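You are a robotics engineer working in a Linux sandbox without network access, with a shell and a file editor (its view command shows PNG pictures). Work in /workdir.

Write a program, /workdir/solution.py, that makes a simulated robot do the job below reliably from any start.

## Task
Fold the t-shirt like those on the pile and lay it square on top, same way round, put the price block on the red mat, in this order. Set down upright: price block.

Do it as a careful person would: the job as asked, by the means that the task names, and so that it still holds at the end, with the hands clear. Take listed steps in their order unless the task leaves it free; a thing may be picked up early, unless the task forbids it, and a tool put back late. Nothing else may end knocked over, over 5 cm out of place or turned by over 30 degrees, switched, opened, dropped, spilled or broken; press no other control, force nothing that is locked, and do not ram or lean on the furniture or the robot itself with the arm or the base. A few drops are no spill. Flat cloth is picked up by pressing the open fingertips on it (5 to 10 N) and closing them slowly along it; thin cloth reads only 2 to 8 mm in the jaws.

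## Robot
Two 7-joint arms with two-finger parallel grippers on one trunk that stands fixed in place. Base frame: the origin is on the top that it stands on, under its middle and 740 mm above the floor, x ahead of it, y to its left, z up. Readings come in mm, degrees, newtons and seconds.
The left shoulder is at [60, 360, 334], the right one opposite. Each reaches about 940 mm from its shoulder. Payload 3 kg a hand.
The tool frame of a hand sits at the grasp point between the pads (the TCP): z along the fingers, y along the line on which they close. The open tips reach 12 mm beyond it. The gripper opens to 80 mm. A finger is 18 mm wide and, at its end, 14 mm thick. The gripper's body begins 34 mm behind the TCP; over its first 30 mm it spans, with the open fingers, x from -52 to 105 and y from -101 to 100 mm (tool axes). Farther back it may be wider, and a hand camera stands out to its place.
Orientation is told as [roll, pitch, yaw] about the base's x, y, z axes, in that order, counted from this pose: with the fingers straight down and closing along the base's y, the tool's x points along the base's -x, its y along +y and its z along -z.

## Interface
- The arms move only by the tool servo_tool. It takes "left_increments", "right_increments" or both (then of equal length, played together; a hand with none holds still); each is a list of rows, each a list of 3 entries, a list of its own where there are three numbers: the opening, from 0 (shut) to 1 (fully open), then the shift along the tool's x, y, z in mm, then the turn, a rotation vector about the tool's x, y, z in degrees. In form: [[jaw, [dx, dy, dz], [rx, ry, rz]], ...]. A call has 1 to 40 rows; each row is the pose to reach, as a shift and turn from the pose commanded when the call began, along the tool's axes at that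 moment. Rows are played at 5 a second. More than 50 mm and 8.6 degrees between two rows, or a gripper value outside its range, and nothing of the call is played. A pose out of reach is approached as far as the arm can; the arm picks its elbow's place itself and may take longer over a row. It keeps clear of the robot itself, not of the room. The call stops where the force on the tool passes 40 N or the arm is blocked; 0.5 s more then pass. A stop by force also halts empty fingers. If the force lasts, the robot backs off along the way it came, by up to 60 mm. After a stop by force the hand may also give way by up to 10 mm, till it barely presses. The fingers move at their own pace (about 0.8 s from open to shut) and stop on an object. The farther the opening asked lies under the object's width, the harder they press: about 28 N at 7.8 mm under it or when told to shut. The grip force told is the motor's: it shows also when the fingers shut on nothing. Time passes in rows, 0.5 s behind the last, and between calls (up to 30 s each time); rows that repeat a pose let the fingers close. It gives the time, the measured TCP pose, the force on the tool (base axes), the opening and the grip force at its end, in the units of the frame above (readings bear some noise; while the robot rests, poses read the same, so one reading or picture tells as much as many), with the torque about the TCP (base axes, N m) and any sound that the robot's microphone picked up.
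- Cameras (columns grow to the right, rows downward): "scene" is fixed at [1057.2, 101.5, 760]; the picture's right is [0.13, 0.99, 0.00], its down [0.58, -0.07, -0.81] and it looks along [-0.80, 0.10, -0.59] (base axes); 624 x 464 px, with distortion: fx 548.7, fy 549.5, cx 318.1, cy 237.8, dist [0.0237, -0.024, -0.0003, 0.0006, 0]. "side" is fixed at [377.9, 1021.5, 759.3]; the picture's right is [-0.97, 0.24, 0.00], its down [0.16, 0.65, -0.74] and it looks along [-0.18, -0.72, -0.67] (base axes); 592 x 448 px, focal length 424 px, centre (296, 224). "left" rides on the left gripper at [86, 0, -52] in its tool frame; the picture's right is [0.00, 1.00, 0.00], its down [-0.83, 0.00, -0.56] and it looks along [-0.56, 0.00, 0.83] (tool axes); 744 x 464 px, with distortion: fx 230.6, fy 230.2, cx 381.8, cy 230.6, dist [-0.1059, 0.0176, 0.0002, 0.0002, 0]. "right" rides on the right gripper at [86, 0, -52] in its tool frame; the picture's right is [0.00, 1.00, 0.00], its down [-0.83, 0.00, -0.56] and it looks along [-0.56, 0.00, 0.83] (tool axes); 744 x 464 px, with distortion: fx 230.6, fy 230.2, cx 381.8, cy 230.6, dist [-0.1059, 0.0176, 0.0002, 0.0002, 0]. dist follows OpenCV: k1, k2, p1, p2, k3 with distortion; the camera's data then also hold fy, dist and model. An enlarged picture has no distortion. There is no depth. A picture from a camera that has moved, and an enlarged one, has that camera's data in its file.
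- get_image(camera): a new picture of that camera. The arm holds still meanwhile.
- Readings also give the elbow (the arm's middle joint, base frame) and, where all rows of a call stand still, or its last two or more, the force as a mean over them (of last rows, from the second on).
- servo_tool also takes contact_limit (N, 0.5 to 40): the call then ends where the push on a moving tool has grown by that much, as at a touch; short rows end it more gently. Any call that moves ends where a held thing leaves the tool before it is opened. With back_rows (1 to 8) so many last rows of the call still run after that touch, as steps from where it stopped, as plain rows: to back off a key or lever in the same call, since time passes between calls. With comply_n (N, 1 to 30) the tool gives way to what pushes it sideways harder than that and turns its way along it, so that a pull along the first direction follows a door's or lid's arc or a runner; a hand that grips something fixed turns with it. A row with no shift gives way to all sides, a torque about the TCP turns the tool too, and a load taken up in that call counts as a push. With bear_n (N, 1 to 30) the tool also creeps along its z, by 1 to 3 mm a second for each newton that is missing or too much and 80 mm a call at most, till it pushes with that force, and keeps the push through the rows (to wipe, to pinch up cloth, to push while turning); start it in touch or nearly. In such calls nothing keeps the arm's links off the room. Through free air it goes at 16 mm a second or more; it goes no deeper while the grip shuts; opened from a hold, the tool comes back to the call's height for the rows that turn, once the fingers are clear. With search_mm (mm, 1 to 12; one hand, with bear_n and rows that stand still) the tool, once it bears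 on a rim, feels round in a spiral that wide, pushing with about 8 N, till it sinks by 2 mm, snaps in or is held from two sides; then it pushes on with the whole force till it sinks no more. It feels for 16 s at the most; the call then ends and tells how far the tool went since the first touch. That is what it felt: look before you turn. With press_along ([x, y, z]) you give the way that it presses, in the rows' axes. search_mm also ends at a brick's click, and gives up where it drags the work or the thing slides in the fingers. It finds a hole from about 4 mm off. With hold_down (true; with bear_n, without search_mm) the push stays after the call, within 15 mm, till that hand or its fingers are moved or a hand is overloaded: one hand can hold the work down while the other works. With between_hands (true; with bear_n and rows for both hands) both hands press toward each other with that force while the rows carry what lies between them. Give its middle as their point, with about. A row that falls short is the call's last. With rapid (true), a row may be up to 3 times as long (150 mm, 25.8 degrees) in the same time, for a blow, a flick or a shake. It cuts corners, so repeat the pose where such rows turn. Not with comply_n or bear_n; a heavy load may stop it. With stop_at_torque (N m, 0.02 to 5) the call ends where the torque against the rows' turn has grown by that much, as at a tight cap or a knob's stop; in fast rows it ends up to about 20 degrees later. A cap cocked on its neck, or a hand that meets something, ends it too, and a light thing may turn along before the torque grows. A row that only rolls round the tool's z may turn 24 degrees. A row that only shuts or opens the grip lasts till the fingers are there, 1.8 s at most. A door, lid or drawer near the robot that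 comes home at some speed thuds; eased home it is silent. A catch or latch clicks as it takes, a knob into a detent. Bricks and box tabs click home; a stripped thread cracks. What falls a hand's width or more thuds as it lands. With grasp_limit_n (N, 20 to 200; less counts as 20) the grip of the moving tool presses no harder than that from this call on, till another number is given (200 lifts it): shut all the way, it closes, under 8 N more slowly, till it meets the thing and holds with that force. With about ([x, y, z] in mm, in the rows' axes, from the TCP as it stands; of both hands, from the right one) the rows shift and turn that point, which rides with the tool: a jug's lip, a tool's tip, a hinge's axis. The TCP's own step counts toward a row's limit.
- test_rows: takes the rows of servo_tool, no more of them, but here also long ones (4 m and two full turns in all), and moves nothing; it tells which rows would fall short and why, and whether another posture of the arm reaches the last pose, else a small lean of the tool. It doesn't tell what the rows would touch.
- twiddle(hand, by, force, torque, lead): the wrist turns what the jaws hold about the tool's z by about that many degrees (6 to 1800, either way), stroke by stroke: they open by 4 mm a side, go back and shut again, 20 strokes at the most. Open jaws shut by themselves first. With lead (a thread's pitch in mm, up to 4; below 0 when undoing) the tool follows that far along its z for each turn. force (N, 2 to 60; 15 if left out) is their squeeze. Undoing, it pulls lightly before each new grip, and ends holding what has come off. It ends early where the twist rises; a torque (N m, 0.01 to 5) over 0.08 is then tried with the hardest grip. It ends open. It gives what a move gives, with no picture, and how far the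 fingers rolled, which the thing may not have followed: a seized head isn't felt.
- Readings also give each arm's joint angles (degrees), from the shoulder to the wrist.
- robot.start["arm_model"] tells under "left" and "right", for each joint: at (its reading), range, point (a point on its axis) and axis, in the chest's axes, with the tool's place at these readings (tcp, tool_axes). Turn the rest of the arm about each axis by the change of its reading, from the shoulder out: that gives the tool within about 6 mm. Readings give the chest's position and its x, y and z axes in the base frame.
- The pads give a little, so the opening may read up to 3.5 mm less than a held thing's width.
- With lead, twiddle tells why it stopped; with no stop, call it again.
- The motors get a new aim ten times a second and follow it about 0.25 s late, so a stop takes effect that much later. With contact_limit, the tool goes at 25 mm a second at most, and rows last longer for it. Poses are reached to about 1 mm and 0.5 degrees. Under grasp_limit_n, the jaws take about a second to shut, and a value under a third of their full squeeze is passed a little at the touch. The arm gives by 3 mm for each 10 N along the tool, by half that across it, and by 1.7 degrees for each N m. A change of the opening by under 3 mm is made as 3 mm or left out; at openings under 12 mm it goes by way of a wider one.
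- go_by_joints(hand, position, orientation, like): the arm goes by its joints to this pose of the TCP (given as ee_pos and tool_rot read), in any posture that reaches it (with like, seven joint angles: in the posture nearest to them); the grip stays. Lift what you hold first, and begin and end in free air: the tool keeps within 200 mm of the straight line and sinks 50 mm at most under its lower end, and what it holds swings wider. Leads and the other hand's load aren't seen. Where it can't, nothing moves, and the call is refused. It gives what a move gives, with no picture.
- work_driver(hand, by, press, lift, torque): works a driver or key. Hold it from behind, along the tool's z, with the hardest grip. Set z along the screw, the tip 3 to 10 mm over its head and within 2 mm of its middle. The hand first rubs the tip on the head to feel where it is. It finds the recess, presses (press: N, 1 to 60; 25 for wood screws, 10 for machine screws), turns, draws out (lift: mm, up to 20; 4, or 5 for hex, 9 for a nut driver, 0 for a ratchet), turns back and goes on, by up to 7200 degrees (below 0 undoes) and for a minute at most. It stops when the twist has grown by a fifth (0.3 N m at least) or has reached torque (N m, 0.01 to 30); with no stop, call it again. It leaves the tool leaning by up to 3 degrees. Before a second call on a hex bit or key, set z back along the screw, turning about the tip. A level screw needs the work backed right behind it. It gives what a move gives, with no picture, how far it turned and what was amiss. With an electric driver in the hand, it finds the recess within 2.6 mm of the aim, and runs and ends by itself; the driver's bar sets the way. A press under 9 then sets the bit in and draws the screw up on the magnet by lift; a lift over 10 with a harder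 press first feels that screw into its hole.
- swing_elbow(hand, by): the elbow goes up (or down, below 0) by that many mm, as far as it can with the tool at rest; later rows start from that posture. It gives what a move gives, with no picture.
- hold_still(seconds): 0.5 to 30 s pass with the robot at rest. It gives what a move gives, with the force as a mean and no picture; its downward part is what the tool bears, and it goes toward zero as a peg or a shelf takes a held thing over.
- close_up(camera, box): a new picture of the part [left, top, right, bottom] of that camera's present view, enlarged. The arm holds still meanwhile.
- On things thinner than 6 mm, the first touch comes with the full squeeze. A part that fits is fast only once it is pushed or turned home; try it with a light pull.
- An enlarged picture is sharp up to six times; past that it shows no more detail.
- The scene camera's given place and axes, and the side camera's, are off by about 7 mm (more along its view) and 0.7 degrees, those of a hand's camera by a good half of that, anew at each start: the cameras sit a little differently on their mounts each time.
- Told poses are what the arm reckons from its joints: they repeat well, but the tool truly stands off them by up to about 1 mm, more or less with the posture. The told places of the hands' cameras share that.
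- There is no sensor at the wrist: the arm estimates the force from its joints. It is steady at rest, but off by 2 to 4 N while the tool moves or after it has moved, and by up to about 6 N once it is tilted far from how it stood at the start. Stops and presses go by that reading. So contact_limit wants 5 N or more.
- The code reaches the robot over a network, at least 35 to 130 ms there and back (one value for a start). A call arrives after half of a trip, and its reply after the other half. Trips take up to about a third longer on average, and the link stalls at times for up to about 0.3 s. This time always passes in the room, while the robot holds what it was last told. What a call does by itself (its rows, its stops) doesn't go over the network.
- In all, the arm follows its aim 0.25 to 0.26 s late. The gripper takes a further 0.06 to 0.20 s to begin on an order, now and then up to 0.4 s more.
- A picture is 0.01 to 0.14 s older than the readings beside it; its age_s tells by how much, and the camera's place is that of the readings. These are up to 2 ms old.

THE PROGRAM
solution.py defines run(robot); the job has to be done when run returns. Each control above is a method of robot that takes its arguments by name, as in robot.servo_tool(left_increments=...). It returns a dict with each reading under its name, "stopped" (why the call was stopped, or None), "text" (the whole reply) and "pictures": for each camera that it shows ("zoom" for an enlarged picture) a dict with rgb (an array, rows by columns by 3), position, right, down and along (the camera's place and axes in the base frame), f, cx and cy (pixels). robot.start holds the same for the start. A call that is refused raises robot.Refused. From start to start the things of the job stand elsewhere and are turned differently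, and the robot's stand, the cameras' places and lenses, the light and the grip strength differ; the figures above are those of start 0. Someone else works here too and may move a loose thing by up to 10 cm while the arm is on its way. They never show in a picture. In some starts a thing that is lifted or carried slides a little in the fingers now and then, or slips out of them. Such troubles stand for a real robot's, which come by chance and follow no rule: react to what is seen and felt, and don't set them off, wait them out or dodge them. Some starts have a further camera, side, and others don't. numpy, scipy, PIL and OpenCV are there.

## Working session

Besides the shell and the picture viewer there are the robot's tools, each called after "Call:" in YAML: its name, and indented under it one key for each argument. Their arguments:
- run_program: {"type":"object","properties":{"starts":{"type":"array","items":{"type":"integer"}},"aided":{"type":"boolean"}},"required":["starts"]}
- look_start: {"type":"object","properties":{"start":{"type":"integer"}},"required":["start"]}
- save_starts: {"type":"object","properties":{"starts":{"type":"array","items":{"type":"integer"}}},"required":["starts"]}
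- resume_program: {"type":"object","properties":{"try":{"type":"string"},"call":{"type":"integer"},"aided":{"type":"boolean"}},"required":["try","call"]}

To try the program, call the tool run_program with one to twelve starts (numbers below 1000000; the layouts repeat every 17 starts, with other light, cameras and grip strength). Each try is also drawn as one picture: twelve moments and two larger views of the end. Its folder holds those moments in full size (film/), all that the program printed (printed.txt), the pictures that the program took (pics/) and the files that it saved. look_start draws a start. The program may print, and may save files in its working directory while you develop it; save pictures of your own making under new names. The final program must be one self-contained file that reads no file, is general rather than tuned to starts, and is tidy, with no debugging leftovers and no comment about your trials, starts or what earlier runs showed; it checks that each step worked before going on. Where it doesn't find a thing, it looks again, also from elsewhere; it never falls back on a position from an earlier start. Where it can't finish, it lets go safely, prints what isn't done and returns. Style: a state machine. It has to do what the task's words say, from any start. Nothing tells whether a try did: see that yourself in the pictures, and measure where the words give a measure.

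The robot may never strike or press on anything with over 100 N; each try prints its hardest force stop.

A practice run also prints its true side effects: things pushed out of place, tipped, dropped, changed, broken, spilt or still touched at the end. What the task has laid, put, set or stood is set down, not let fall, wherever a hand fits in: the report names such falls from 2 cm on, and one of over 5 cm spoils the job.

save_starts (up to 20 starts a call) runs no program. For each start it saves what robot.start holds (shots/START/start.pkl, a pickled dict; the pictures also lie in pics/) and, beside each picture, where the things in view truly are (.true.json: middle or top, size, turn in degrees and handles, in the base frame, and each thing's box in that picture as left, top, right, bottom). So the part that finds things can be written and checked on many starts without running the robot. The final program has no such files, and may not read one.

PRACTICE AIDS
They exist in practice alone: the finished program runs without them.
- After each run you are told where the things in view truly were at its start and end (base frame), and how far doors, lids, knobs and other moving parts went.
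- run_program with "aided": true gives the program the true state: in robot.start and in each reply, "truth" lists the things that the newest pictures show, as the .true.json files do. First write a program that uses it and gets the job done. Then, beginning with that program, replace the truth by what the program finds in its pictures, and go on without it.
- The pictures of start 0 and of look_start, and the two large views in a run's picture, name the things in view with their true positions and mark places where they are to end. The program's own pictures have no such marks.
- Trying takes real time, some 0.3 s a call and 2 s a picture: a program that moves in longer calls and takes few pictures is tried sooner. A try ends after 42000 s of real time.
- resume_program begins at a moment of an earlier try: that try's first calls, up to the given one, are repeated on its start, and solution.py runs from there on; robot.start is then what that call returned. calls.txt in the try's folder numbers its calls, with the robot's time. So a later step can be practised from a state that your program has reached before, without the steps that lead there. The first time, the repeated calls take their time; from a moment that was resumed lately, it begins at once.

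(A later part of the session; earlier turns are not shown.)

```bash
cd /workdir && cat src/30_picture.py && cat src/40_find.py && cat src/45_slab.py
```

```text
# ---------------------------------------------------------------------------- pictures

class Picture:
    """A picture with its camera's geometry. `grey` is the colour of the table top in this camera."""

    def __init__(self, data, grey=None):
        self.rgb = np.asarray(data["rgb"], np.float32)
        self.position = np.array(data["position"], float)
        self.frame = np.array([data["right"], data["down"], data["along"]], float)
        self.focal = np.array([data["f"], data.get("fy", data["f"])])
        self.centre = np.array([data["cx"], data["cy"]])
        self.dist = np.array(data.get("dist", np.zeros(5)), float)
        self.grey = self._table_colour() if grey is None else grey

    def _table_colour(self):
        points = Grid((60, 400), (-700, 800), 10).points(0)
        colours = self.sample(self.rgb, points)[self.sees(points)]
        if len(colours) < 50:
            colours = self.rgb.reshape(-1, 3)[::50]
        spread = np.ptp(colours, axis=1) / (colours.sum(1) + 1)
        return np.median(colours[spread <= np.percentile(spread, 60)], axis=0) + 1

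    def project(self, points):
        """Pixels of points; those behind the camera or far off its axis land outside the picture."""
        local = (np.asarray(points, float) - self.position) @ self.frame.T
        depth = np.maximum(local[..., 2], 1e-3)
        x, y = local[..., 0] / depth, local[..., 1] / depth
        r2 = x * x + y * y
        k1, k2, p1, p2, k3 = self.dist
        scale = 1 + r2 * (k1 + r2 * (k2 + r2 * k3))
        bent = np.stack([x * scale + 2 * p1 * x * y + p2 * (r2 + 2 * x * x),
                         y * scale + p1 * (r2 + 2 * y * y) + 2 * p2 * x * y], -1)
        widest = 1.5 * ((self.centre / self.focal) ** 2).sum()
        return np.where((r2 < widest)[..., None], bent * self.focal + self.centre, -1e4)

    def sees(self, points):
        pixels = self.project(points)
        return ((pixels > 1) & (pixels < np.array(self.rgb.shape[1::-1]) - 2)).all(-1)

    def sample(self, image, points):
        """The values that an image of the picture's size has at a 2-D array of points in the room."""
        pixels = self.project(points).astype(np.float32)
        return cv2.remap(np.asarray(image, np.float32), pixels[..., 0], pixels[..., 1], cv2.INTER_LINEAR)

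    def colours(self, points=None):
        return Colours((self.rgb if points is None else self.sample(self.rgb, points)) / self.grey)


class Colours:
    """Sorts the pixels of a white-balanced image by colour; the table top has a brightness of 1."""

    def __init__(self, image):
        image = cv2.GaussianBlur(image.astype(np.float32), (0, 0), 0.7)
        self.brightness = image.mean(2)
        r, g, b = np.moveaxis(image / (image.sum(2, keepdims=True) + 0.06), 2, 0)
        hue = (g - b) / np.maximum(r - b, 0.01)
        self.yellow = (r - b > 0.2) & (hue > 0.54) & (hue < 0.76)
        self.wood = (r - b > 0.12) & (hue > 0.33) & (hue <= 0.54)
        self.tan = (r - b > 0.1) & (hue > 0.33) & (hue < 0.8)
        self.red = (r - b > 0.2) & (hue <= 0.33)
        self.blue = (b - r > 0.055) & (g - r > 0.03) & (self.brightness > 0.3)
        self.print = self.red | self.blue
        self.cloth = self.yellow | self.print | (self.wood & grown(self.red, 3))


class Grid:
    """A raster of a level rectangle: rows run along x, columns along y."""

    def __init__(self, x_range, y_range, cell=2.0):
        self.origin, self.cell = np.array([x_range[0], y_range[0]], float), cell
        self.xy = np.stack(np.meshgrid(np.arange(*x_range, cell), np.arange(*y_range, cell), indexing="ij"), -1)

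    def points(self, z):
        return np.dstack([self.xy, np.full(self.xy.shape[:2], float(z))])

    def outline(self, mask):
        contours = cv2.findContours(mask.astype(np.uint8), cv2.RETR_EXTERNAL, cv2.CHAIN_APPROX_NONE)[0]
        return self.origin + self.cell * max(contours, key=len)[:, 0, ::-1]

    def lookup(self, mask, xy):
        index = np.round((np.asarray(xy) - self.origin) / self.cell).astype(int)
        inside = ((index >= 0) & (index < mask.shape)).all(-1)
        index = np.clip(index, 0, np.array(mask.shape) - 1)
        return mask[index[..., 0], index[..., 1]] * inside


def disc(radius):
    return cv2.getStructuringElement(cv2.MORPH_ELLIPSE, (2 * int(radius) + 1,) * 2)


def grown(mask, radius):
    return cv2.dilate(mask.astype(np.uint8), disc(radius)) > 0


def opened(mask, radius):
    return cv2.morphologyEx(mask.astype(np.uint8), cv2.MORPH_OPEN, disc(radius)) > 0


def closed(mask, radius):
    return cv2.morphologyEx(mask.astype(np.uint8), cv2.MORPH_CLOSE, disc(radius)) > 0


def pieces(mask, least=1):
    """The connected pieces of a mask, the largest first."""
    labels, count = ndimage.label(mask)
    sizes = np.bincount(labels.ravel(), minlength=count + 1)[1:]
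    return [labels == k + 1 for k in np.argsort(-sizes) if sizes[k] >= least]


# ---------------------------------------------------------------------------- finding things in pictures

class Box:
    """A rectangle seen from above: `along` is the direction of its length."""

    def __init__(self, points, angle):
        self.angle, self.along = angle, direction(angle)
        self.across = leftward(self.along)
        local = points @ np.array([self.along, self.across]).T
        low, high = local.min(0), local.max(0)
        self.length, self.width = high - low
        self.centre = (low + high) / 2 @ np.array([self.along, self.across])

    @classmethod
    def narrowest(cls, points, near=0.0, span=90.0):
        hull = cv2.convexHull(points.astype(np.float32))[:, 0].astype(float)
        return min((cls(hull, near + step) for step in np.arange(-span, span, 0.5)), key=lambda box: box.width)

    def point(self, along, across=0.0):
        return self.centre + along * self.along + across * self.across

    def local(self, xy):
        return (np.asarray(xy) - self.centre) @ np.array([self.along, self.across]).T


class Patch:
    """One connected piece of a colour on a level raster."""

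    def __init__(self, grid, mask):
        self.grid, self.mask = grid, ndimage.binary_fill_holes(mask)
        self.outline = grid.outline(self.mask)
        self.centre = grid.xy[self.mask].mean(0)
        self.area = self.mask.sum() * grid.cell ** 2

    def covers(self, xy):
        return self.grid.lookup(self.mask, xy)

    def fullness(self, radius):
        """For each point of the outline, the share of a disc round it that the patch covers."""
        kernel = disc(radius / self.grid.cell).astype(np.float32)
        share = cv2.filter2D(self.mask.astype(np.float32), -1, kernel / kernel.sum(), borderType=cv2.BORDER_CONSTANT)
        return self.grid.lookup(share, self.outline)


class Overhead:
    """A picture from above, laid on the level plane at height z."""

    def __init__(self, picture, z, front_edge, cell=2.0):
        reach = min(0.9 * (picture.position[2] - z), 460)
        x, y = picture.position[:2]
        self.grid = Grid((max(x - reach, -120), min(x + reach, front_edge + 70)), (y - reach, y + reach), cell)
        self.colours = picture.colours(self.grid.points(z))

    def patches(self, mask, least, most=np.inf):
        found = [Patch(self.grid, piece) for piece in pieces(mask, least / self.grid.cell ** 2)]
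        return [patch for patch in found if patch.area <= most]

    def red_patches(self):
        """The red patches as two lists: suns printed on a shirt, and those that lie by themselves."""
        suns, others = [], []
        for patch in self.patches(opened(self.colours.red, 3 / self.grid.cell), 600):
            ring = grown(patch.mask, 12 / self.grid.cell) & ~grown(patch.mask, 5 / self.grid.cell)
            (suns if self.colours.yellow[ring].mean() > 0.45 else others).append(patch)
        return suns, others

    def garments(self):
        mask = self.colours.cloth
        for patch in self.red_patches()[1]:
            mask = mask & ~grown(patch.mask, 5 / self.grid.cell)
        return self.patches(closed(opened(mask, 1), 5 / self.grid.cell), 12000)

    def prints(self):
        """For each print that shows: the middle of its sun and the rectangle round its waves."""
        found = []
        for sun in self.red_patches()[0]:
            waves = self.grid.xy[opened(self.colours.blue, 1) & (np.linalg.norm(self.grid.xy - sun.centre, axis=2) < 115)]
            if len(waves) * self.grid.cell ** 2 > 500:
                found.append((sun, Box.narrowest(waves, heading(waves.mean(0) - sun.centre) + 90, 20)))
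        return found


def find_slab(picture, front_edge, base, near=None):
    """A pressed shirt of the pile that lies at height `base`, told by its flat and whole print."""
    slabs = [Slab(sun.centre - Slab.SUN * direction(waves.angle - 90), waves.angle - 90, base)
             for sun, waves in Overhead(picture, base + Slab.THICKNESS, front_edge).prints()
             if 1600 < sun.area < 2600 and 112 < waves.length < 140 and 44 < waves.width < 70]
    return next((slab for slab in slabs if near is None or np.linalg.norm(slab.centre - near) < 130), None)


def find_shirt(picture, front_edge, slabs, z):
    """The largest garment that is none of the given pressed shirts."""
    view = Overhead(picture, z, front_edge)
    for garment in view.garments():
        if not any(garment.covers(slab.centre) or np.linalg.norm(garment.centre - slab.centre) < 130 for slab in slabs):
            garment.view = view
            garment.sun = next((sun for sun in view.red_patches()[0] if garment.covers(sun.centre)), None)
            return garment
    return None


def find_mat(picture, front_edge):
    area = MAT_SIZE[0] * MAT_SIZE[1]
    for patch in Overhead(picture, MAT_SIZE[2], front_edge, cell=1.0).red_patches()[1]:
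        if 0.45 * area < patch.area < 1.4 * area:
            return Box.narrowest(patch.outline)
    return None


def find_block(picture, front_edge):
    """The top of the upright price block."""
    view = Overhead(picture, BLOCK_SIZE[2], front_edge, cell=1.0)
    x, y = np.moveaxis(view.grid.xy, 2, 0)
    mask = view.colours.tan & (x < front_edge + 10) & (y > TABLE_SIDES[0]) & (y < TABLE_SIDES[1])
    for patch in view.garments():
        mask &= ~grown(patch.mask, 4)
    boxes = []
    for patch in view.patches(closed(opened(mask, 3), 3), 600, 4500):
        lit = view.colours.brightness > 0.72 * np.percentile(view.colours.brightness[patch.mask], 80)
        boxes += [Box.narrowest(top.outline) for top in view.patches(opened(patch.mask & lit, 3), 500)[:1]]
    boxes = [box for box in boxes if 40 < box.length < 80 and 14 < box.width < 50]
    return min(boxes, key=lambda box: np.hypot(box.length - BLOCK_SIZE[0], box.width - BLOCK_SIZE[1]), default=None)


def find_front_edge(picture):
    """The x at which the table top meets its wooden rim, in a picture taken from beyond it."""
    grid = Grid((300, 700), picture.position[1] + np.array([-200, 200]), 1.0)
    share = picture.colours(grid.points(0)).wood.mean(1)
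    if share.max() < 0.4:
        return None
    return float(grid.xy[np.argmax(share > 0.5 * share.max()), 0, 0])


def carved(pictures, grid, heights):
    """The cells of a stack of rasters that show as cloth in every picture which has them in view."""
    masks = [ndimage.binary_fill_holes(closed(picture.colours().cloth, 2)) for picture in pictures]
    solid = []
    for z in heights:
        points = grid.points(z)
        seen = np.array([picture.sees(points) for picture in pictures])
        cloth = np.array([picture.sample(mask, points) > 0.4 for picture, mask in zip(pictures, masks)])
        solid.append((cloth | ~seen).all(0) & (seen.sum(0) >= 2))
    return np.array(solid)


def summits(values, places, apart):
    """Indices of the local minima of `values`, the lowest first."""
    order, found = np.argsort(values), []
    for i in order:
        if not np.isfinite(values[i]):
            break
        near = np.linalg.norm(places - places[i], axis=1) < apart
        if values[i] <= values[near].min() and not near[found].any():
            found.append(i)
    return found


def find_sleeves(heap):
    """The two ends of a heap that are likeliest to be sleeves, as (tip, outward direction).

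    Of the three ends that stick out most, they are the one that lies by itself and the blunter of the others.
    """
    tips = list(heap.outline[summits(heap.fullness(75), heap.outline, 50)[:3]])
    lonely = tips.pop(np.argmax([np.linalg.norm(tip - tips, axis=1).sum() for tip in tips]))
    sleeves = []
    for tip in [lonely] + tips[-1:]:
        near = heap.mask & (np.linalg.norm(heap.grid.xy - tip, axis=2) < 70)
        sleeves.append((tip, unit(tip - heap.grid.xy[near].mean(0))))
    return sleeves


def find_hanging_tips(pictures, holder):
    """The lowest points of a shirt that hangs from `holder`, the lowest first."""
    grid = Grid(holder[0] + np.array([-150, 150]), holder[1] + np.array([-150, 150]), 3.0)
    heights = np.arange(max(holder[2] - 580, 80), holder[2] - 220, 3.0)
    solid = ndimage.binary_opening(carved(pictures, grid, heights), np.ones((2, 2, 2)))
    bottom = np.where(solid.any(0), heights[solid.argmax(0)], np.inf)
    places, levels = grid.xy[np.isfinite(bottom)], bottom[np.isfinite(bottom)]
    tips = []
    for i in summits(levels, places, 28):
        end = (np.linalg.norm(places - places[i], axis=1) < 28) & (levels < levels[i] + 10)
        tips.append(at(places[end].mean(0), levels[i]))
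    return [tip for tip in tips if tip[2] < tips[0][2] + 70]


def hangs_open(picture, middle):
    """Whether a shirt's body hangs down between two hands; `middle` is the point midway between them."""
    x, y = np.meshgrid(np.arange(-45, 46, 10), np.arange(-70, 71, 14))
    points = middle + np.dstack([x, y, np.full(x.shape, -230)])
    return (picture.sample(picture.colours().cloth, points) > 0.5).any(1).mean() > 0.55


def find_hem(shirt, facing=180.0):
    """The two ends of the longest straight stretch of the outline that faces a heading, the left one first."""
    outline, best = shirt.outline, (0, None)
    for angle in facing + np.arange(-40.0, 40.5, 1.0):
        outward = direction(angle)
        depth, along = outline @ outward, outline @ leftward(outward)
        span = np.unique(np.round(along[depth > depth.max() - 14] / 6))
        if len(span) > best[0]:
            best = (len(span), outward)
    outward = best[1]
    sideways = leftward(outward) * np.sign(leftward(outward)[1])
    band = outline[outline @ outward > (outline @ outward).max() - 50]
    return [band[np.argmax(band @ (outward + side * sideways))] for side in (1, -1)], 6 * best[0]


class Layout:
    """A shirt that lies lengthwise with its hem toward the robot, measured from the middle of the hem."""

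    def __init__(self, shirt):
        self.shirt = shirt
        points = shirt.grid.xy[shirt.mask]
        self.hem, self.along = np.array([points[:, 0].min(), shirt.centre[1]]), np.array([1.0, 0.0])
        self.across = leftward(self.along)
        stations = np.arange(45.0, 215.0, 6.0)
        for _ in range(3):
            middle = [(self.reach(1, a) - self.reach(-1, a)) / 2 for a in stations]
            slope, offset = np.polyfit(stations, middle, 1)
            self.hem = self.hem + offset * self.across
            self.along = unit(self.along + slope * self.across)
            self.across = leftward(self.along)
            inner = np.abs((points - self.hem) @ self.across) < 60
            self.hem = self.hem + np.percentile((points[inner] - self.hem) @ self.along, 0.5) * self.along
        self.widths = np.array([self.reach(1, a) + self.reach(-1, a) for a in stations])
        self.length = ((points - self.hem) @ self.along).max()

    def point(self, along, across=0.0):
        return self.hem + along * self.along + across * self.across

    def reach(self, side, along):
        """How far the cloth reaches from the middle line to one side."""
        steps = np.arange(0.0, 280.0, 1.0)
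        covered = self.shirt.covers(self.point(along) + side * steps[:, None] * self.across)
        return steps[covered].max(initial=0.0)


class Packet(Box):
    """A folded shirt seen from above: `along` runs from the collar to the fold."""

    def __init__(self, shirt):
        super().__init__(shirt.outline, Box.narrowest(shirt.outline, 0.0, 20.0).angle)
        self.fullness = shirt.area / (self.length * self.width)
        self.sides = np.percentile(self.local(shirt.grid.xy[shirt.mask])[:, 1], [2, 98])
        self.sun = None if shirt.sun is None else self.local(shirt.sun.centre)
        self.sun_to_fold = None if shirt.sun is None else self.length / 2 - self.sun[0]

    def is_neat(self, slack):
        """Whether it is square, of the right size and has its print in the middle, give or take `slack`."""
        if self.sun is None or self.fullness < 0.75 - slack / 300:
            return False
        misses = (abs(self.width - 172) - 22, abs(self.length - 218) - 26, abs(self.sun_to_fold - 100) - 18,
                  abs(self.sun[1] - self.sides.mean()) - 18)
        return max(misses) < slack


# ---------------------------------------------------------------------------- carrying a pressed shirt

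class Slab:
    """A pressed shirt of the pile that lies at height `base`, and the poses of a hand that holds it by its fold.

    `along` runs from the collar to the fold. The lower finger reaches `depth` under the fold and tips the
    shirt up about its collar end; `slope` is that of the fingers.
    """

    LENGTH, THICKNESS, SUN = 216.0, 21.0, 32.0

    def __init__(self, centre, angle, base):
        self.centre, self.angle, self.base = np.array(centre, float), wrap(angle), base
        self.along = direction(angle)
        self.across = leftward(self.along)

    point, local = Box.point, Box.local

    def way(self, side, tipped, slope, opening, depth, forward=0.0, lift=0.0, **more):
        axes = jaws_along_x(side, 90 - slope, 0, self.angle)
        x, z = self.LENGTH * direction(tipped)
        fold = at(self.point(x - self.LENGTH / 2 + forward), self.base + z + lift)
        upward = axes[:, 1] * np.sign(axes[2, 1])
        return Way(fold + (depth - FINGERTIP) * axes[:, 2] + opening / 2 * upward, axes, **more)

    def hook(self, side, slope, depth, thickness, tipped):
        """Open fingers go under the fold and tip the shirt so far that shutting them does the rest."""
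        first = min(depth, 44 - 0.45 * slope)
        return [self.way(side, 0, slope, 80, first, 68, 90, jaw=1.0), self.way(side, 0, slope, 80, first, 58, -6),
                self.way(side, 0, slope, 80, first, 0, -6, step=12),
                self.way(side, tipped / 4, (slope + tipped) / 2, 80, (first + depth) / 2, step=8),
                self.way(side, tipped, tipped, thickness, depth, step=8)]

    def release(self, side, slope, depth, thickness, tipped):
        """The collar end is set down, then the lower finger lets the fold down and comes away from under it."""
        return [self.way(side, tipped, tipped, thickness, depth, 0, 25, step=12), self.way(side, tipped, tipped, thickness, depth, step=8),
                Way(jaw=0.6), Way(jaw=0.8), Way(jaw=1.0, rows=2),
                self.way(side, tipped / 4, (slope + tipped) / 2, 80, (depth + 18) / 2, step=6),
                self.way(side, 0, slope, 80, 18, 0, -5, step=5), self.way(side, 0, slope, 80, 18, 55, -5, step=12),
                self.way(side, 0, slope, 80, 18, 65, 110)]
```

```bash
cd /workdir && sed -n 1,260p src/50_job.py
```

```text
# ---------------------------------------------------------------------------- the job

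class Job:
    """The state machine. Each state is a method that does one step, checks it and names the next state."""

    PINCH_FORCE = 7.0
    CREASE = 85.0

    def __init__(self, robot):
        self.body = Body(robot)
        self.grey, self.misalignment = {}, {}
        self.edge = self.pile = self.mat = self.tray = None
        self.shirt_place, self.block_place = np.array([280.0, 0.0]), None
        self.holder, self.swaps, self.hanging, self.layings = None, 0, 0.0, 0
        self.layout = self.packet = None
        self.tries, self.repeats = collections.Counter(), 0
        self.undone = ["fold the t-shirt", "lay it square on the pile", "put the price block on the red mat"]

    # ------------------------------------------------------------------------ looking

    def picture(self, camera):
        picture = Picture(self.body.call("get_image", camera=camera)["pictures"][camera], self.grey.get(camera))
        picture.position -= self.misalignment.get(camera, np.zeros(2)) @ picture.frame[:2]
        self.grey[camera] = picture.grey
        return picture

    def look_down(self, xy, height=490.0, yaws=(0, 45, -45, 90, -90)):
        """A picture from a hand's camera that looks straight down on a place."""
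        hand = "left" if xy[1] > -230 else "right"
        options = [[Way(at(xy + 42 * direction(yaw), height - 91), tool(yaw, 34))] for yaw in yaws]
        self.body.begin(self.body.plan({hand: options}, {hand: [0.4 * abs(yaw) for yaw in yaws]}))
        if self.body.jaw[hand] < 1:
            self.body.move({hand: [Way(jaw=1.0, rows=2)]})
        return self.picture(hand)

    def search(self, name, finder, near=None, height=490.0):
        """Looks for a thing where it was last seen, then all along the table."""
        places = [np.array([300.0, y]) for y in (620, 0, -400, 330)]
        for place in ([] if near is None else [near]) + places:
            found = finder(self.look_down(place, height if place is near else 490.0))
            if found is not None and np.linalg.norm(self.within_view(found.centre) - place) > 0.3 * height:
                found = finder(self.look_down(self.within_view(found.centre), height))
            if found is not None:
                return found
        raise Setback("the %s was not found" % name)

    @staticmethod
    def within_view(xy):
        return np.array([max(xy[0], 170.0), xy[1]])

    def see_shirt(self, z=4.0, on_tray=False):
        slabs = [self.pile] + ([] if on_tray or self.tray is None else [self.tray])
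        shirt = self.search("shirt", lambda picture: find_shirt(picture, self.edge, slabs, z), self.shirt_place)
        self.shirt_place = np.array([np.clip(shirt.centre[0], 260, 400), shirt.centre[1]])
        return shirt

    def see_slab(self, near, base):
        return self.search("pile's top shirt", lambda picture: find_slab(picture, self.edge, base, near),
                           self.within_view(near + [50, 0]))

    # ------------------------------------------------------------------------ gripping

    def shut(self, hands, slowly=False, **options):
        """Shuts the grippers and checks that each has something in it."""
        for _ in range(4):
            ways = {hand: [Way(jaw=self.body.jaw[hand] / 2 * slowly), Way(jaw=0, rows=1 if slowly else 2)] for hand in hands}
            if self.body.move(ways, may_stop=True, **options) and min(map(self.body.grip, hands)) > 2.5:
                break
        if not all(map(self.body.holds, hands)):
            raise Missed("the fingers shut on nothing")

    def pinch(self, plan, opening=0.4, lift=14):
        """Begins a plan whose second waypoint lies just above flat cloth, and pinches the cloth up there."""
        self.body.begin(plan)
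        self.body.move({hand: [Way(ways[1].position + 20 * UP, jaw=opening), Way(ways[1].position, step=20)]
                        for hand, ways in plan.ways.items()})
        self.body.move({hand: [Way(rows=5)] for hand in plan.ways}, bear_n=self.PINCH_FORCE)
        self.shut(list(plan.ways), slowly=True, bear_n=self.PINCH_FORCE)
        self.carry({hand: [Way(self.body.position(hand) + lift * UP, step=14)] for hand in plan.ways}, Missed)

    def carry(self, ways, failure=Setback):
        """Moves hands that hold something, and checks that those that stay shut still hold it."""
        self.body.move(ways)
        if any(self.body.jaw[hand] == 0 and not self.body.holds(hand) for hand in ways):
            raise failure("it slipped out of the fingers")

    def let_go(self):
        """Lowers what the hands hold, opens them and draws them back."""
        body = self.body
        holding = [hand for hand in HANDS if body.holds(hand)]
        high = {hand: [Way([np.clip(body.position(hand)[0], 290, self.edge - 70), body.position(hand)[1], 170], step=30)]
                for hand in holding if body.position(hand)[2] > 190}
        if high:
            body.move(high, may_stop=True)
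        if holding:
            body.move({hand: [Way(at(body.position(hand), min(body.position(hand)[2], 18 if body.gap(hand) > 20 else 45)))]
                       for hand in holding}, may_stop=True, contact_limit=9)
        busy = [hand for hand in HANDS if body.jaw[hand] == 0 or body.position(hand)[2] < 130]
        if busy:
            body.move({hand: [Way(jaw=max(body.jaw[hand], body.gap(hand) / 80 + 0.3) if body.gap(hand) < 56 else 1.0, rows=3)]
                       for hand in busy}, may_stop=True)
            back = {hand: body.position(hand) - 50 * body.axes(hand)[:, 2] for hand in busy}
            body.move({hand: [Way(p, step=20), Way(at(p, max(p[2], 150)))] for hand, p in back.items()}, may_stop=True)
        self.holder = None

    # ------------------------------------------------------------------------ states: getting to know the table

    def survey(self):
        self.look_down(np.array([300.0, -400.0]))
        self.look_down(np.array([300.0, 330.0]))
        self.edge = self.body.room.front_edge = self.measure_front_edge()
        self.align_camera()
        self.pile = self.search("pile", lambda picture: find_slab(picture, self.edge, 2 * Slab.THICKNESS))
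        return self.lift_sleeves

    def measure_front_edge(self):
        for y in (0.0, 300.0, -200.0):
            seen = find_front_edge(self.look_down(np.array([610.0, y]), 260))
            if seen is not None:
                return self.feel_front_edge(seen, 250.0)
        raise Setback("the table's front edge was not found")

    def feel_front_edge(self, seen, y):
        """Touches the table's rim with the side of the shut fingers."""
        start = np.array([seen + 9 + 16, y, FINGERTIP - 14])
        self.body.room.front_edge = seen
        self.body.begin(self.body.plan({"left": [[Way(start + [10, 0, 90], tool(0))]]}))
        self.body.move({"left": [Way(jaw=0), Way(start, step=25), Way(rows=2)]})
        touched = not self.body.move({"left": [Way(start - [30, 0, 0], step=1.6)]}, may_stop=True, contact_limit=7)
        felt = self.body.position("left")[0] - 9
        print("edge seen", seen, "felt", felt, touched)
        self.body.move({"left": [Way(start), Way(start + [0, 0, 90], jaw=1.0)]})
        return felt if touched and abs(felt - seen) < 13 else seen

    def align_camera(self):
        """Finds the mat, and from two views of it half a turn apart, how the left camera sits on its mount."""
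        def finder(picture):
            return find_mat(picture, self.edge)

        self.mat = self.search("red mat", finder)
        pictures = [self.look_down(self.mat.centre, yaws=[yaw]) for yaw in (90, -90)]
        first, second = map(finder, pictures)
        if first and second:
            turned = pictures[0].frame[:2, :2] - pictures[1].frame[:2, :2]
            self.misalignment["left"] = np.linalg.solve(turned.T, first.centre - second.centre)
            self.mat.centre = (first.centre + second.centre) / 2

    # ------------------------------------------------------------------------ states: from the heap to a flat shirt

    @staticmethod
    def hanging_place(hand):
        return np.array([350.0, 140.0 * SIDE[hand], 690.0])

    @staticmethod
    def grips(tip, outward):
        """The ways to take the shirt just inside a point of its outline, as (waypoints, yaw, cost)."""
        for twist, pitch in itertools.product(range(-180, 180, 30), (0, 15, -15, 30, -30)):
            axes = tool(heading(outward) + twist, pitch)
            touch = at(tip - 24 * outward, 2.5 + 0.15 * abs(pitch)) - FINGERTIP * axes[:, 2]
            yield ([Way(touch + 70 * UP, axes), Way(touch + 16 * UP, jaw=0.5), Way(touch, step=8), Way(touch + 50 * UP, step=25)],
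                   heading(outward) + twist, 0.2 * abs(wrap(twist, 180)) + 0.3 * abs(pitch))

    def take_up(self, options, costs):
        plan = self.body.plan(options, costs)
        self.body.begin(plan)
        self.body.move(plan.part(1, 3))
        self.shut(list(options))
        self.layout = None
        self.carry(plan.part(3))

    def lift(self, hand, tip, outward, swaps):
        """Takes the shirt by one point and lets it hang from there."""
        goal, options, costs = self.hanging_place(hand), [], []
        for ways, yaw, cost in self.grips(tip, outward):
            options.append(ways + [Way(at(tip + 0.3 * (goal[:2] - tip), 200)), Way(goal, tool(yaw))])
            costs.append(cost)
        self.take_up({hand: options}, {hand: costs})
        self.holder, self.swaps = hand, swaps
        return self.take_tip if self.tray is None else self.return_tray

    def lift_sleeves(self):
        """Takes a sleeve of the heap with each hand, and turns the pair till each hand is on its own side."""
        sleeves = dict(zip(("right", "left"), find_sleeves(self.see_shirt(10.0))))
        across = unit(sleeves["left"][0] - sleeves["right"][0])
        swing, options, costs = wrap(90 - heading(across)), {}, {}
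        for hand, side in SIDE.items():
            first, second = ([330, 0] + 145 * side * direction(90 - left * swing) for left in (0.75, 0.4))
            options[hand], costs[hand] = [], []
            for (ways, yaw, cost), share in itertools.product(self.grips(*sleeves[hand]), (1, 0.4, -0.2)):
                axes = ways[0].axes
                options[hand].append(ways + [Way(at(first, 220), turn(UP, 0.25 * share * swing) @ axes),
                                             Way(at(second, 340), tool(yaw + 0.6 * share * swing)),
                                             Way([340, 160 * side, 440], tool(yaw + share * swing))])
                costs[hand].append(cost + 8 * (1 - share) + 14 * side * axes[:2, 2] @ across)
        self.take_up(options, costs)
        self.holder, self.hanging = "right", 410.0
        return self.spread_hem

    def start_over(self):
        """Takes up a shirt that lies wrong by a shoulder or sleeve, with the right and the left hand in turn."""
        shirt = self.see_shirt(8.0)
        hand, folded, printed = HANDS[self.tries[self.start_over] % 2], self.layout is not None, shirt.sun is not None
        wrong_way_up = printed and not folded and shirt.area > 0.75 * SHIRT_WIDTH * SHIRT_LENGTH
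        outward = direction(SIDE[hand] * (-65 if wrong_way_up else 145 if folded and printed else 65))
        outline = shirt.outline[shirt.outline[:, 0] < self.edge - 12]
        swaps = 2 if folded else int(hand == "left" and not wrong_way_up)
        return self.lift(hand, outline[np.argmax(outline @ outward)], outward, swaps)

    def see_tips(self, hand, backward=False):
        """Looks at the hanging shirt from three places with the free hand's camera."""
        side, holder = SIDE[hand], self.body.position(self.holder)
        places = [(215, 140, 35), (120, 215, 18), (0, 240, 0)][::-1 if backward else 1]
        ways = [Way(at(holder[:2] + [x, side * y], holder[2] - 420), tool(-side * (90 + a), -75), 1.0)
                for x, y, a in places]
        placed = [hand] if backward else []
        plan = self.body.plan({hand: [ways]}, placed=placed)
        if not placed:
            self.body.begin(plan)
        pictures = []
        for way in ways:
            if np.linalg.norm(way.position - self.body.position(hand)) > 10 or self.body.jaw[hand] < 1:
                self.body.move({hand: [way]})
            pictures.append(self.picture(hand))
        tips = find_hanging_tips(pictures, holder)
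        if not tips:
            raise Setback("the hanging shirt was not seen")
        return tips

    def spin(self, hand, angle):
        """Turns a hanging shirt about the vertical, whichever way round the wrist allows."""
        axes, angles = self.body.here(hand).axes, (angle, angle - 360 * np.sign(angle))
        options = [[Way(axes=turn(UP, a * k / 8) @ axes) for k in range(1, 9)] for a in angles]
        plan = self.body.plan({hand: options}, {hand: [0.05 * abs(a) for a in angles]}, placed=[hand])
        steps = int(abs(angles[plan.option[hand]]) / 20) + 1
        self.body.spin_by(hand, angles[plan.option[hand]], steps)

    def choose_tip(self, tips, axis):
        """Of the lowest tips, the sleeve: it hangs nearer the middle than the hem's corner, which curls out round it."""
        low = [tip for tip in tips if tip[2] < tips[0][2] + 30]
        outward = unit(np.mean(low, 0)[:2] - axis)
        return min(low, key=lambda tip: (tip[:2] - axis) @ (outward - SIDE[self.holder] * leftward(outward)))

    @staticmethod
    def free_side(tip, tips, axis):
        """The heading from which a tip can be reached past the others."""
        away = sum((unit((tip - other)[:2]) for other in tips if other is not tip), np.zeros(2))
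        return heading(unit(away) + unit(tip[:2] - axis))

    def take_tip(self):
        """The free hand takes one of the hanging shirt's low tips."""
        hand = OTHER[self.holder]
        side, axis = SIDE[hand], self.body.position(self.holder)[:2]
        tips = self.see_tips(hand)
        tip = self.choose_tip(tips, axis)
        free_side = self.free_side(tip, tips, axis)
        if abs(wrap(free_side - 75 * side)) > 30 and np.linalg.norm(tip[:2] - axis) + 40 * len(tips) > 80:
            self.spin(self.holder, wrap(75 * side - free_side))
            tips = self.see_tips(hand, backward=True)
            tip = self.choose_tip(tips, axis)
            free_side = self.free_side(tip, tips, axis)
```

```bash
cd /workdir && sed -n 260,446p src/50_job.py
```

```text
            free_side = self.free_side(tip, tips, axis)
        self.hanging = self.body.position(self.holder)[2] - tip[2]
        goal, options = tip + 14 * UP, []
        bearings = side * np.array([45, 60, 75, 90, 105])
        for bearing in bearings:
            axes = tool(bearing + 180, -80)
            options.append([Way(goal - 110 * axes[:, 2], axes, 0.8), Way(goal, step=25)])
        plan = self.body.plan({hand: options}, {hand: 0.4 * np.abs(wrap(bearings - free_side))}, placed=[hand])
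        self.body.move(plan.ways)
        try:
            self.shut([hand])
        except Missed:
            self.body.move({hand: [Way(jaw=0.8, rows=2), plan.ways[hand][0]]})
            return self.take_tip
        return self.spread_hem

    def hang_from(self, hand):
        """The other hand lets go, and this one lifts the shirt to where it hangs free."""
        free, axes = OTHER[hand], self.body.here(hand).axes
        self.body.move({free: [Way(jaw=1.0, rows=3), Way(self.body.position(free) + [0, 70 * SIDE[free], 40])]})
        twists = (0, 40, -40, 80, -80)
        options = [[Way(self.hanging_place(hand), tool(heading(axes[:, 1]) - 90 + twist))] for twist in twists]
        self.holder = hand
        self.carry(self.body.plan({hand: options}, {hand: 0.1 * np.abs(twists)}, placed=[hand]).ways)
        return self.take_tip

    def spread_hem(self):
        """Holds the shirt out and, if it hangs from both sleeves, drags it down so that the hem lies free."""
        near, far, half = 195.0, self.edge - 55, min(215.0, self.hanging / 2 - 30)
        shift, options, costs = 20 * SIDE[OTHER[self.holder]], {}, {}
        for hand, side in SIDE.items():
            upright = tool(heading(self.body.here(hand).axes[:, 1]) - 90)
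            options[hand], costs[hand] = [], []
            for twist, tilt in itertools.product((0, -40, 40, -80, 80), (30, 45, 60)):
                def axes(share):
                    return turn([0, 1, 0], share * tilt) @ turn(UP, twist) @ upright
                y, lift = half * side + shift, 0 if hand == self.holder else 24
                options[hand].append([
                    Way([340, y, 440 + lift], axes(0.4)), Way([near, y, 385 + lift], axes(1), step=35),
                    Way([near, y, 330 + lift], step=25), Way([near + 85, y, 250 + lift], step=25),
                    Way([near + 170, y, 168 + lift], axes(0.5), step=25), Way([far, y, 115], axes(0.3), step=25),
                    Way([far - 8, 0.92 * y, 55], axes(0.2), step=25), Way(jaw=0.6, rows=2), Way([far + 12, 0.92 * y, 170])])
                costs[hand].append(0.15 * abs(twist) + 0.1 * tilt)
        plan = self.body.plan(options, costs, placed=HANDS)
        self.body.move(plan.part(0, 1))
        holding = [hand for hand in HANDS if self.body.holds(hand)]
        if len(holding) < 2:
            if not holding:
                raise Setback("the shirt slipped out of the fingers")
            return self.hang_from(holding[0])
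        self.watch()
        if self.swaps or not hangs_open(self.picture("scene"), np.array([340, shift, 440])):
            self.swaps = max(self.swaps - 1, 0)
            return self.hang_from(OTHER[self.holder])
        self.carry(plan.part(1))
        self.holder, self.shirt_place, self.layings = None, np.array([300.0, 0.0]), 0
        return self.lay_flat

    def lay_flat(self):
        """Lifts the shirt by its hem corners and draws it over the front edge, toward the robot."""
        shirt = self.see_shirt()
        corners, straight = find_hem(shirt)
        print("hem", corners, straight, np.linalg.norm(corners[0] - corners[1]), shirt.area, shirt.sun and shirt.sun.area)
        if straight < 200 or not 245 < np.linalg.norm(corners[0] - corners[1]) < 345:
            raise Setback("the hem does not lie free")
        across = unit(corners[0] - corners[1])
        inward, yaw = -leftward(across), heading(across) - 90
        edge, options, costs = self.edge, {}, {}
        for (hand, side), corner in zip(SIDE.items(), corners):
            spot, y, end = corner - 22 * side * across + 22 * inward, 134 * side, edge - 338
            options[hand], costs[hand] = [], []
            for first, last in itertools.product((0, 8, 15, 22), (15, 25, 35)):
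                options[hand].append([
                    Way(at(spot, 65), jaws_along_x(side, first, yaw=yaw)), Way(at(spot, 22 + 0.35 * first)),
                    Way([max(spot[0] + 60, edge - 140), (y + spot[1]) / 2, 170]),
                    Way([edge - 80, y, 330], jaws_along_x(side)), Way([edge - 30, y, 470]), Way([edge + 60, y, 450]),
                    Way([edge + 60, y, 250]), Way([edge + 10, y, 80]),
                    Way([edge - 100, y, 45], jaws_along_x(side, last), step=35), Way([end, y, 22 + 0.4 * last], step=30),
                    Way(jaw=0.4, rows=3), Way([end + 10, y, 62], jaws_along_x(side, 40)), Way([end + 140, y, 130])])
                costs[hand].append(first + 0.2 * last)
        plan = self.body.plan(options, costs)
        self.pinch(plan)
        self.carry(plan.part(2, 6))
        self.carry(plan.part(6))
        self.shirt_place, self.layings = np.array([edge - 130, 0.0]), self.layings + 1
        return self.measure_shirt

    # ------------------------------------------------------------------------ states: folding

    def measure_shirt(self):
        shirt = self.see_shirt()
        layout = Layout(shirt)
        print("flat", layout.hem, heading(layout.along), layout.widths.min(), layout.widths.max(), layout.length)
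        if shirt.sun is not None:
            raise Setback("the shirt lies with its print up")
        if layout.widths.min() < SHIRT_WIDTH - 40 or layout.length < SHIRT_LENGTH - 45:
            if self.layings > 1:
                raise Setback("the shirt does not lie flat")
            return self.lay_flat
        self.layout = layout
        return self.fold_left_side

    def fold_left_side(self):
        self.fold_side("left")
        return self.fold_right_side

    def fold_right_side(self):
        self.fold_side("right")
        return self.fold_in_half

    def sleeve_spot(self, side):
        layout = self.layout
        stations = np.arange(280.0, min(335.0, self.edge - 40 - layout.hem[0]), 4.0)
        reach = ndimage.minimum_filter1d([layout.reach(side, along) for along in stations], 5)
        best = np.argmax(reach - 0.15 * np.abs(stations - 315))
        return stations[best], reach[best] - 16 - 5 * self.repeats

    def fold_side(self, own):
        """Two hands, one at the hem and one at the sleeve, turn a side over toward the middle."""
        layout, side = self.layout, SIDE[own]
        near = max(22.0, 105 - layout.hem[0]) + 10 * (self.repeats % 3)
        spots = {OTHER[own]: (near, layout.reach(side, near) - 14 - 3 * (self.repeats % 3)), own: self.sleeve_spot(side)}
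        options, costs = {}, {}
        for hand, (along, out) in spots.items():
            radius, options[hand], costs[hand] = out - self.CREASE, [], []
            for yaw, pitch, lean in itertools.product((0, 180), (0, -12, 12, -22, 22), (20, 0)):
                axes, spot = tool(heading(layout.along) + yaw, pitch), layout.point(along, side * out)
                ways = [Way(at(spot, 70), axes), Way(at(spot, 22))]
                for angle in range(30, 181, 30):
                    x, z = direction(angle)
                    leaning = turn(at(layout.along, 0), side * lean * max(-x, 0)) @ axes
                    tip = at(layout.point(along, side * (self.CREASE + radius * x)), 6 + 0.85 * radius * z + (8 + lean / 3) * (angle > 140))
                    ways.append(Way(tip - FINGERTIP * leaning[:, 2], leaning, step=20))
                end = ways[-1].position - at(15 * side * layout.across, 0)
                ways += [Way(jaw=0.4, rows=3), Way(end + 10 * UP, step=12), Way(end + at(10 * layout.along, 50), axes),
                         Way(end + at(90 * layout.along, 90))]
                options[hand].append(ways)
                costs[hand].append(0.3 * abs(pitch) - 0.5 * lean)
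        plan = self.body.plan(options, costs)
        self.pinch(plan)
        self.carry(plan.part(2))

    def fold_in_half(self):
        """Takes the shoulders where they overhang the front edge and folds them back onto the hem."""
        strip = Layout(self.see_shirt(8.0))
        print("strip", strip.hem, heading(strip.along), strip.length, *[np.array([strip.reach(s, a) for a in range(10, 400, 35)]) for s in (1, -1)])
        if max(strip.reach(side, along) for side in (1, -1) for along in range(0, 400, 10)) > FOLDED_WIDTH / 2 + 12:
            raise Setback("a side of the shirt is not turned in")
        edge, yaw = self.edge, heading(strip.along)
        crease, options, costs = edge + 12, {}, {}
        for hand, side in SIDE.items():
            gripped = (edge - strip.point(0, 68 * side)[0]) / strip.along[0]
            radius, end = gripped - 200, crease - (198 - (SHIRT_LENGTH + 5 - gripped))
            start = strip.point(gripped, 68 * side)
            shift = 68 * side * strip.across[0]
            options[hand], costs[hand] = [], []
            for last, swing in itertools.product((-25, -12, 0, 12), (0, 8, 16)):
                def way(x, z, tilt, **more):
                    axes = jaws_along_x(side, tilt, -side * swing, yaw)
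                    return Way(at(start + (x - edge) * strip.along, z) - FINGERTIP * axes[:, 2], axes, **more)
                ways = [way(edge + 45, 30, 62, jaw=1.0), way(edge + 2, 4, 62, step=15), way(edge + 40, 32, 50, step=20)]
                for angle, tilt, share in ((28, 35, 1.0), (55, 30, 0.96), (80, 25, 0.92), (105, 15, 0.88), (130, 10, 0.86)):
                    x, z = share * radius * direction(angle)
                    ways.append(way(crease + shift + x, 10 + z, min(tilt, last + 25) if angle > 100 else tilt, step=30))
                end_x = end + shift
                ways += [way(end_x + 18, 75, last, step=25), way(end_x, 32, last, step=15), Way(jaw=0.5, rows=3),
                         way(end_x - 22, 42, last, step=10), way(end_x - 22, 100, last), way(end_x + 50, 160, last)]
                options[hand].append(ways)
                costs[hand].append(0.3 * (last + 25) + 0.6 * swing)
        plan = self.body.plan(options, costs)
        self.body.begin(plan)
        self.body.move(plan.part(0, 2))
        self.shut(HANDS)
        self.carry(plan.part(2, 6))
        self.watch()
        self.carry(plan.part(6, 10))
        self.carry(plan.part(10))
        self.shirt_place = np.array([edge - 80, strip.point(400)[1]])
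        return self.check_packet

    def check_packet(self):
        packet = self.packet = Packet(self.see_shirt(12.0))
        print("packet", packet.centre, packet.angle, packet.length, packet.width, packet.sides, "full", 100 * packet.fullness, "sun", packet.sun, "F", packet.sun_to_fold)
        if not packet.is_neat(2 * self.tries[self.start_over] + 6 * (self.tray is not None)):
            raise Setback("the shirt is not folded neatly")
        self.undone = self.undone[-2:]
        return self.clear_front if self.tray is None else self.load_tray
```

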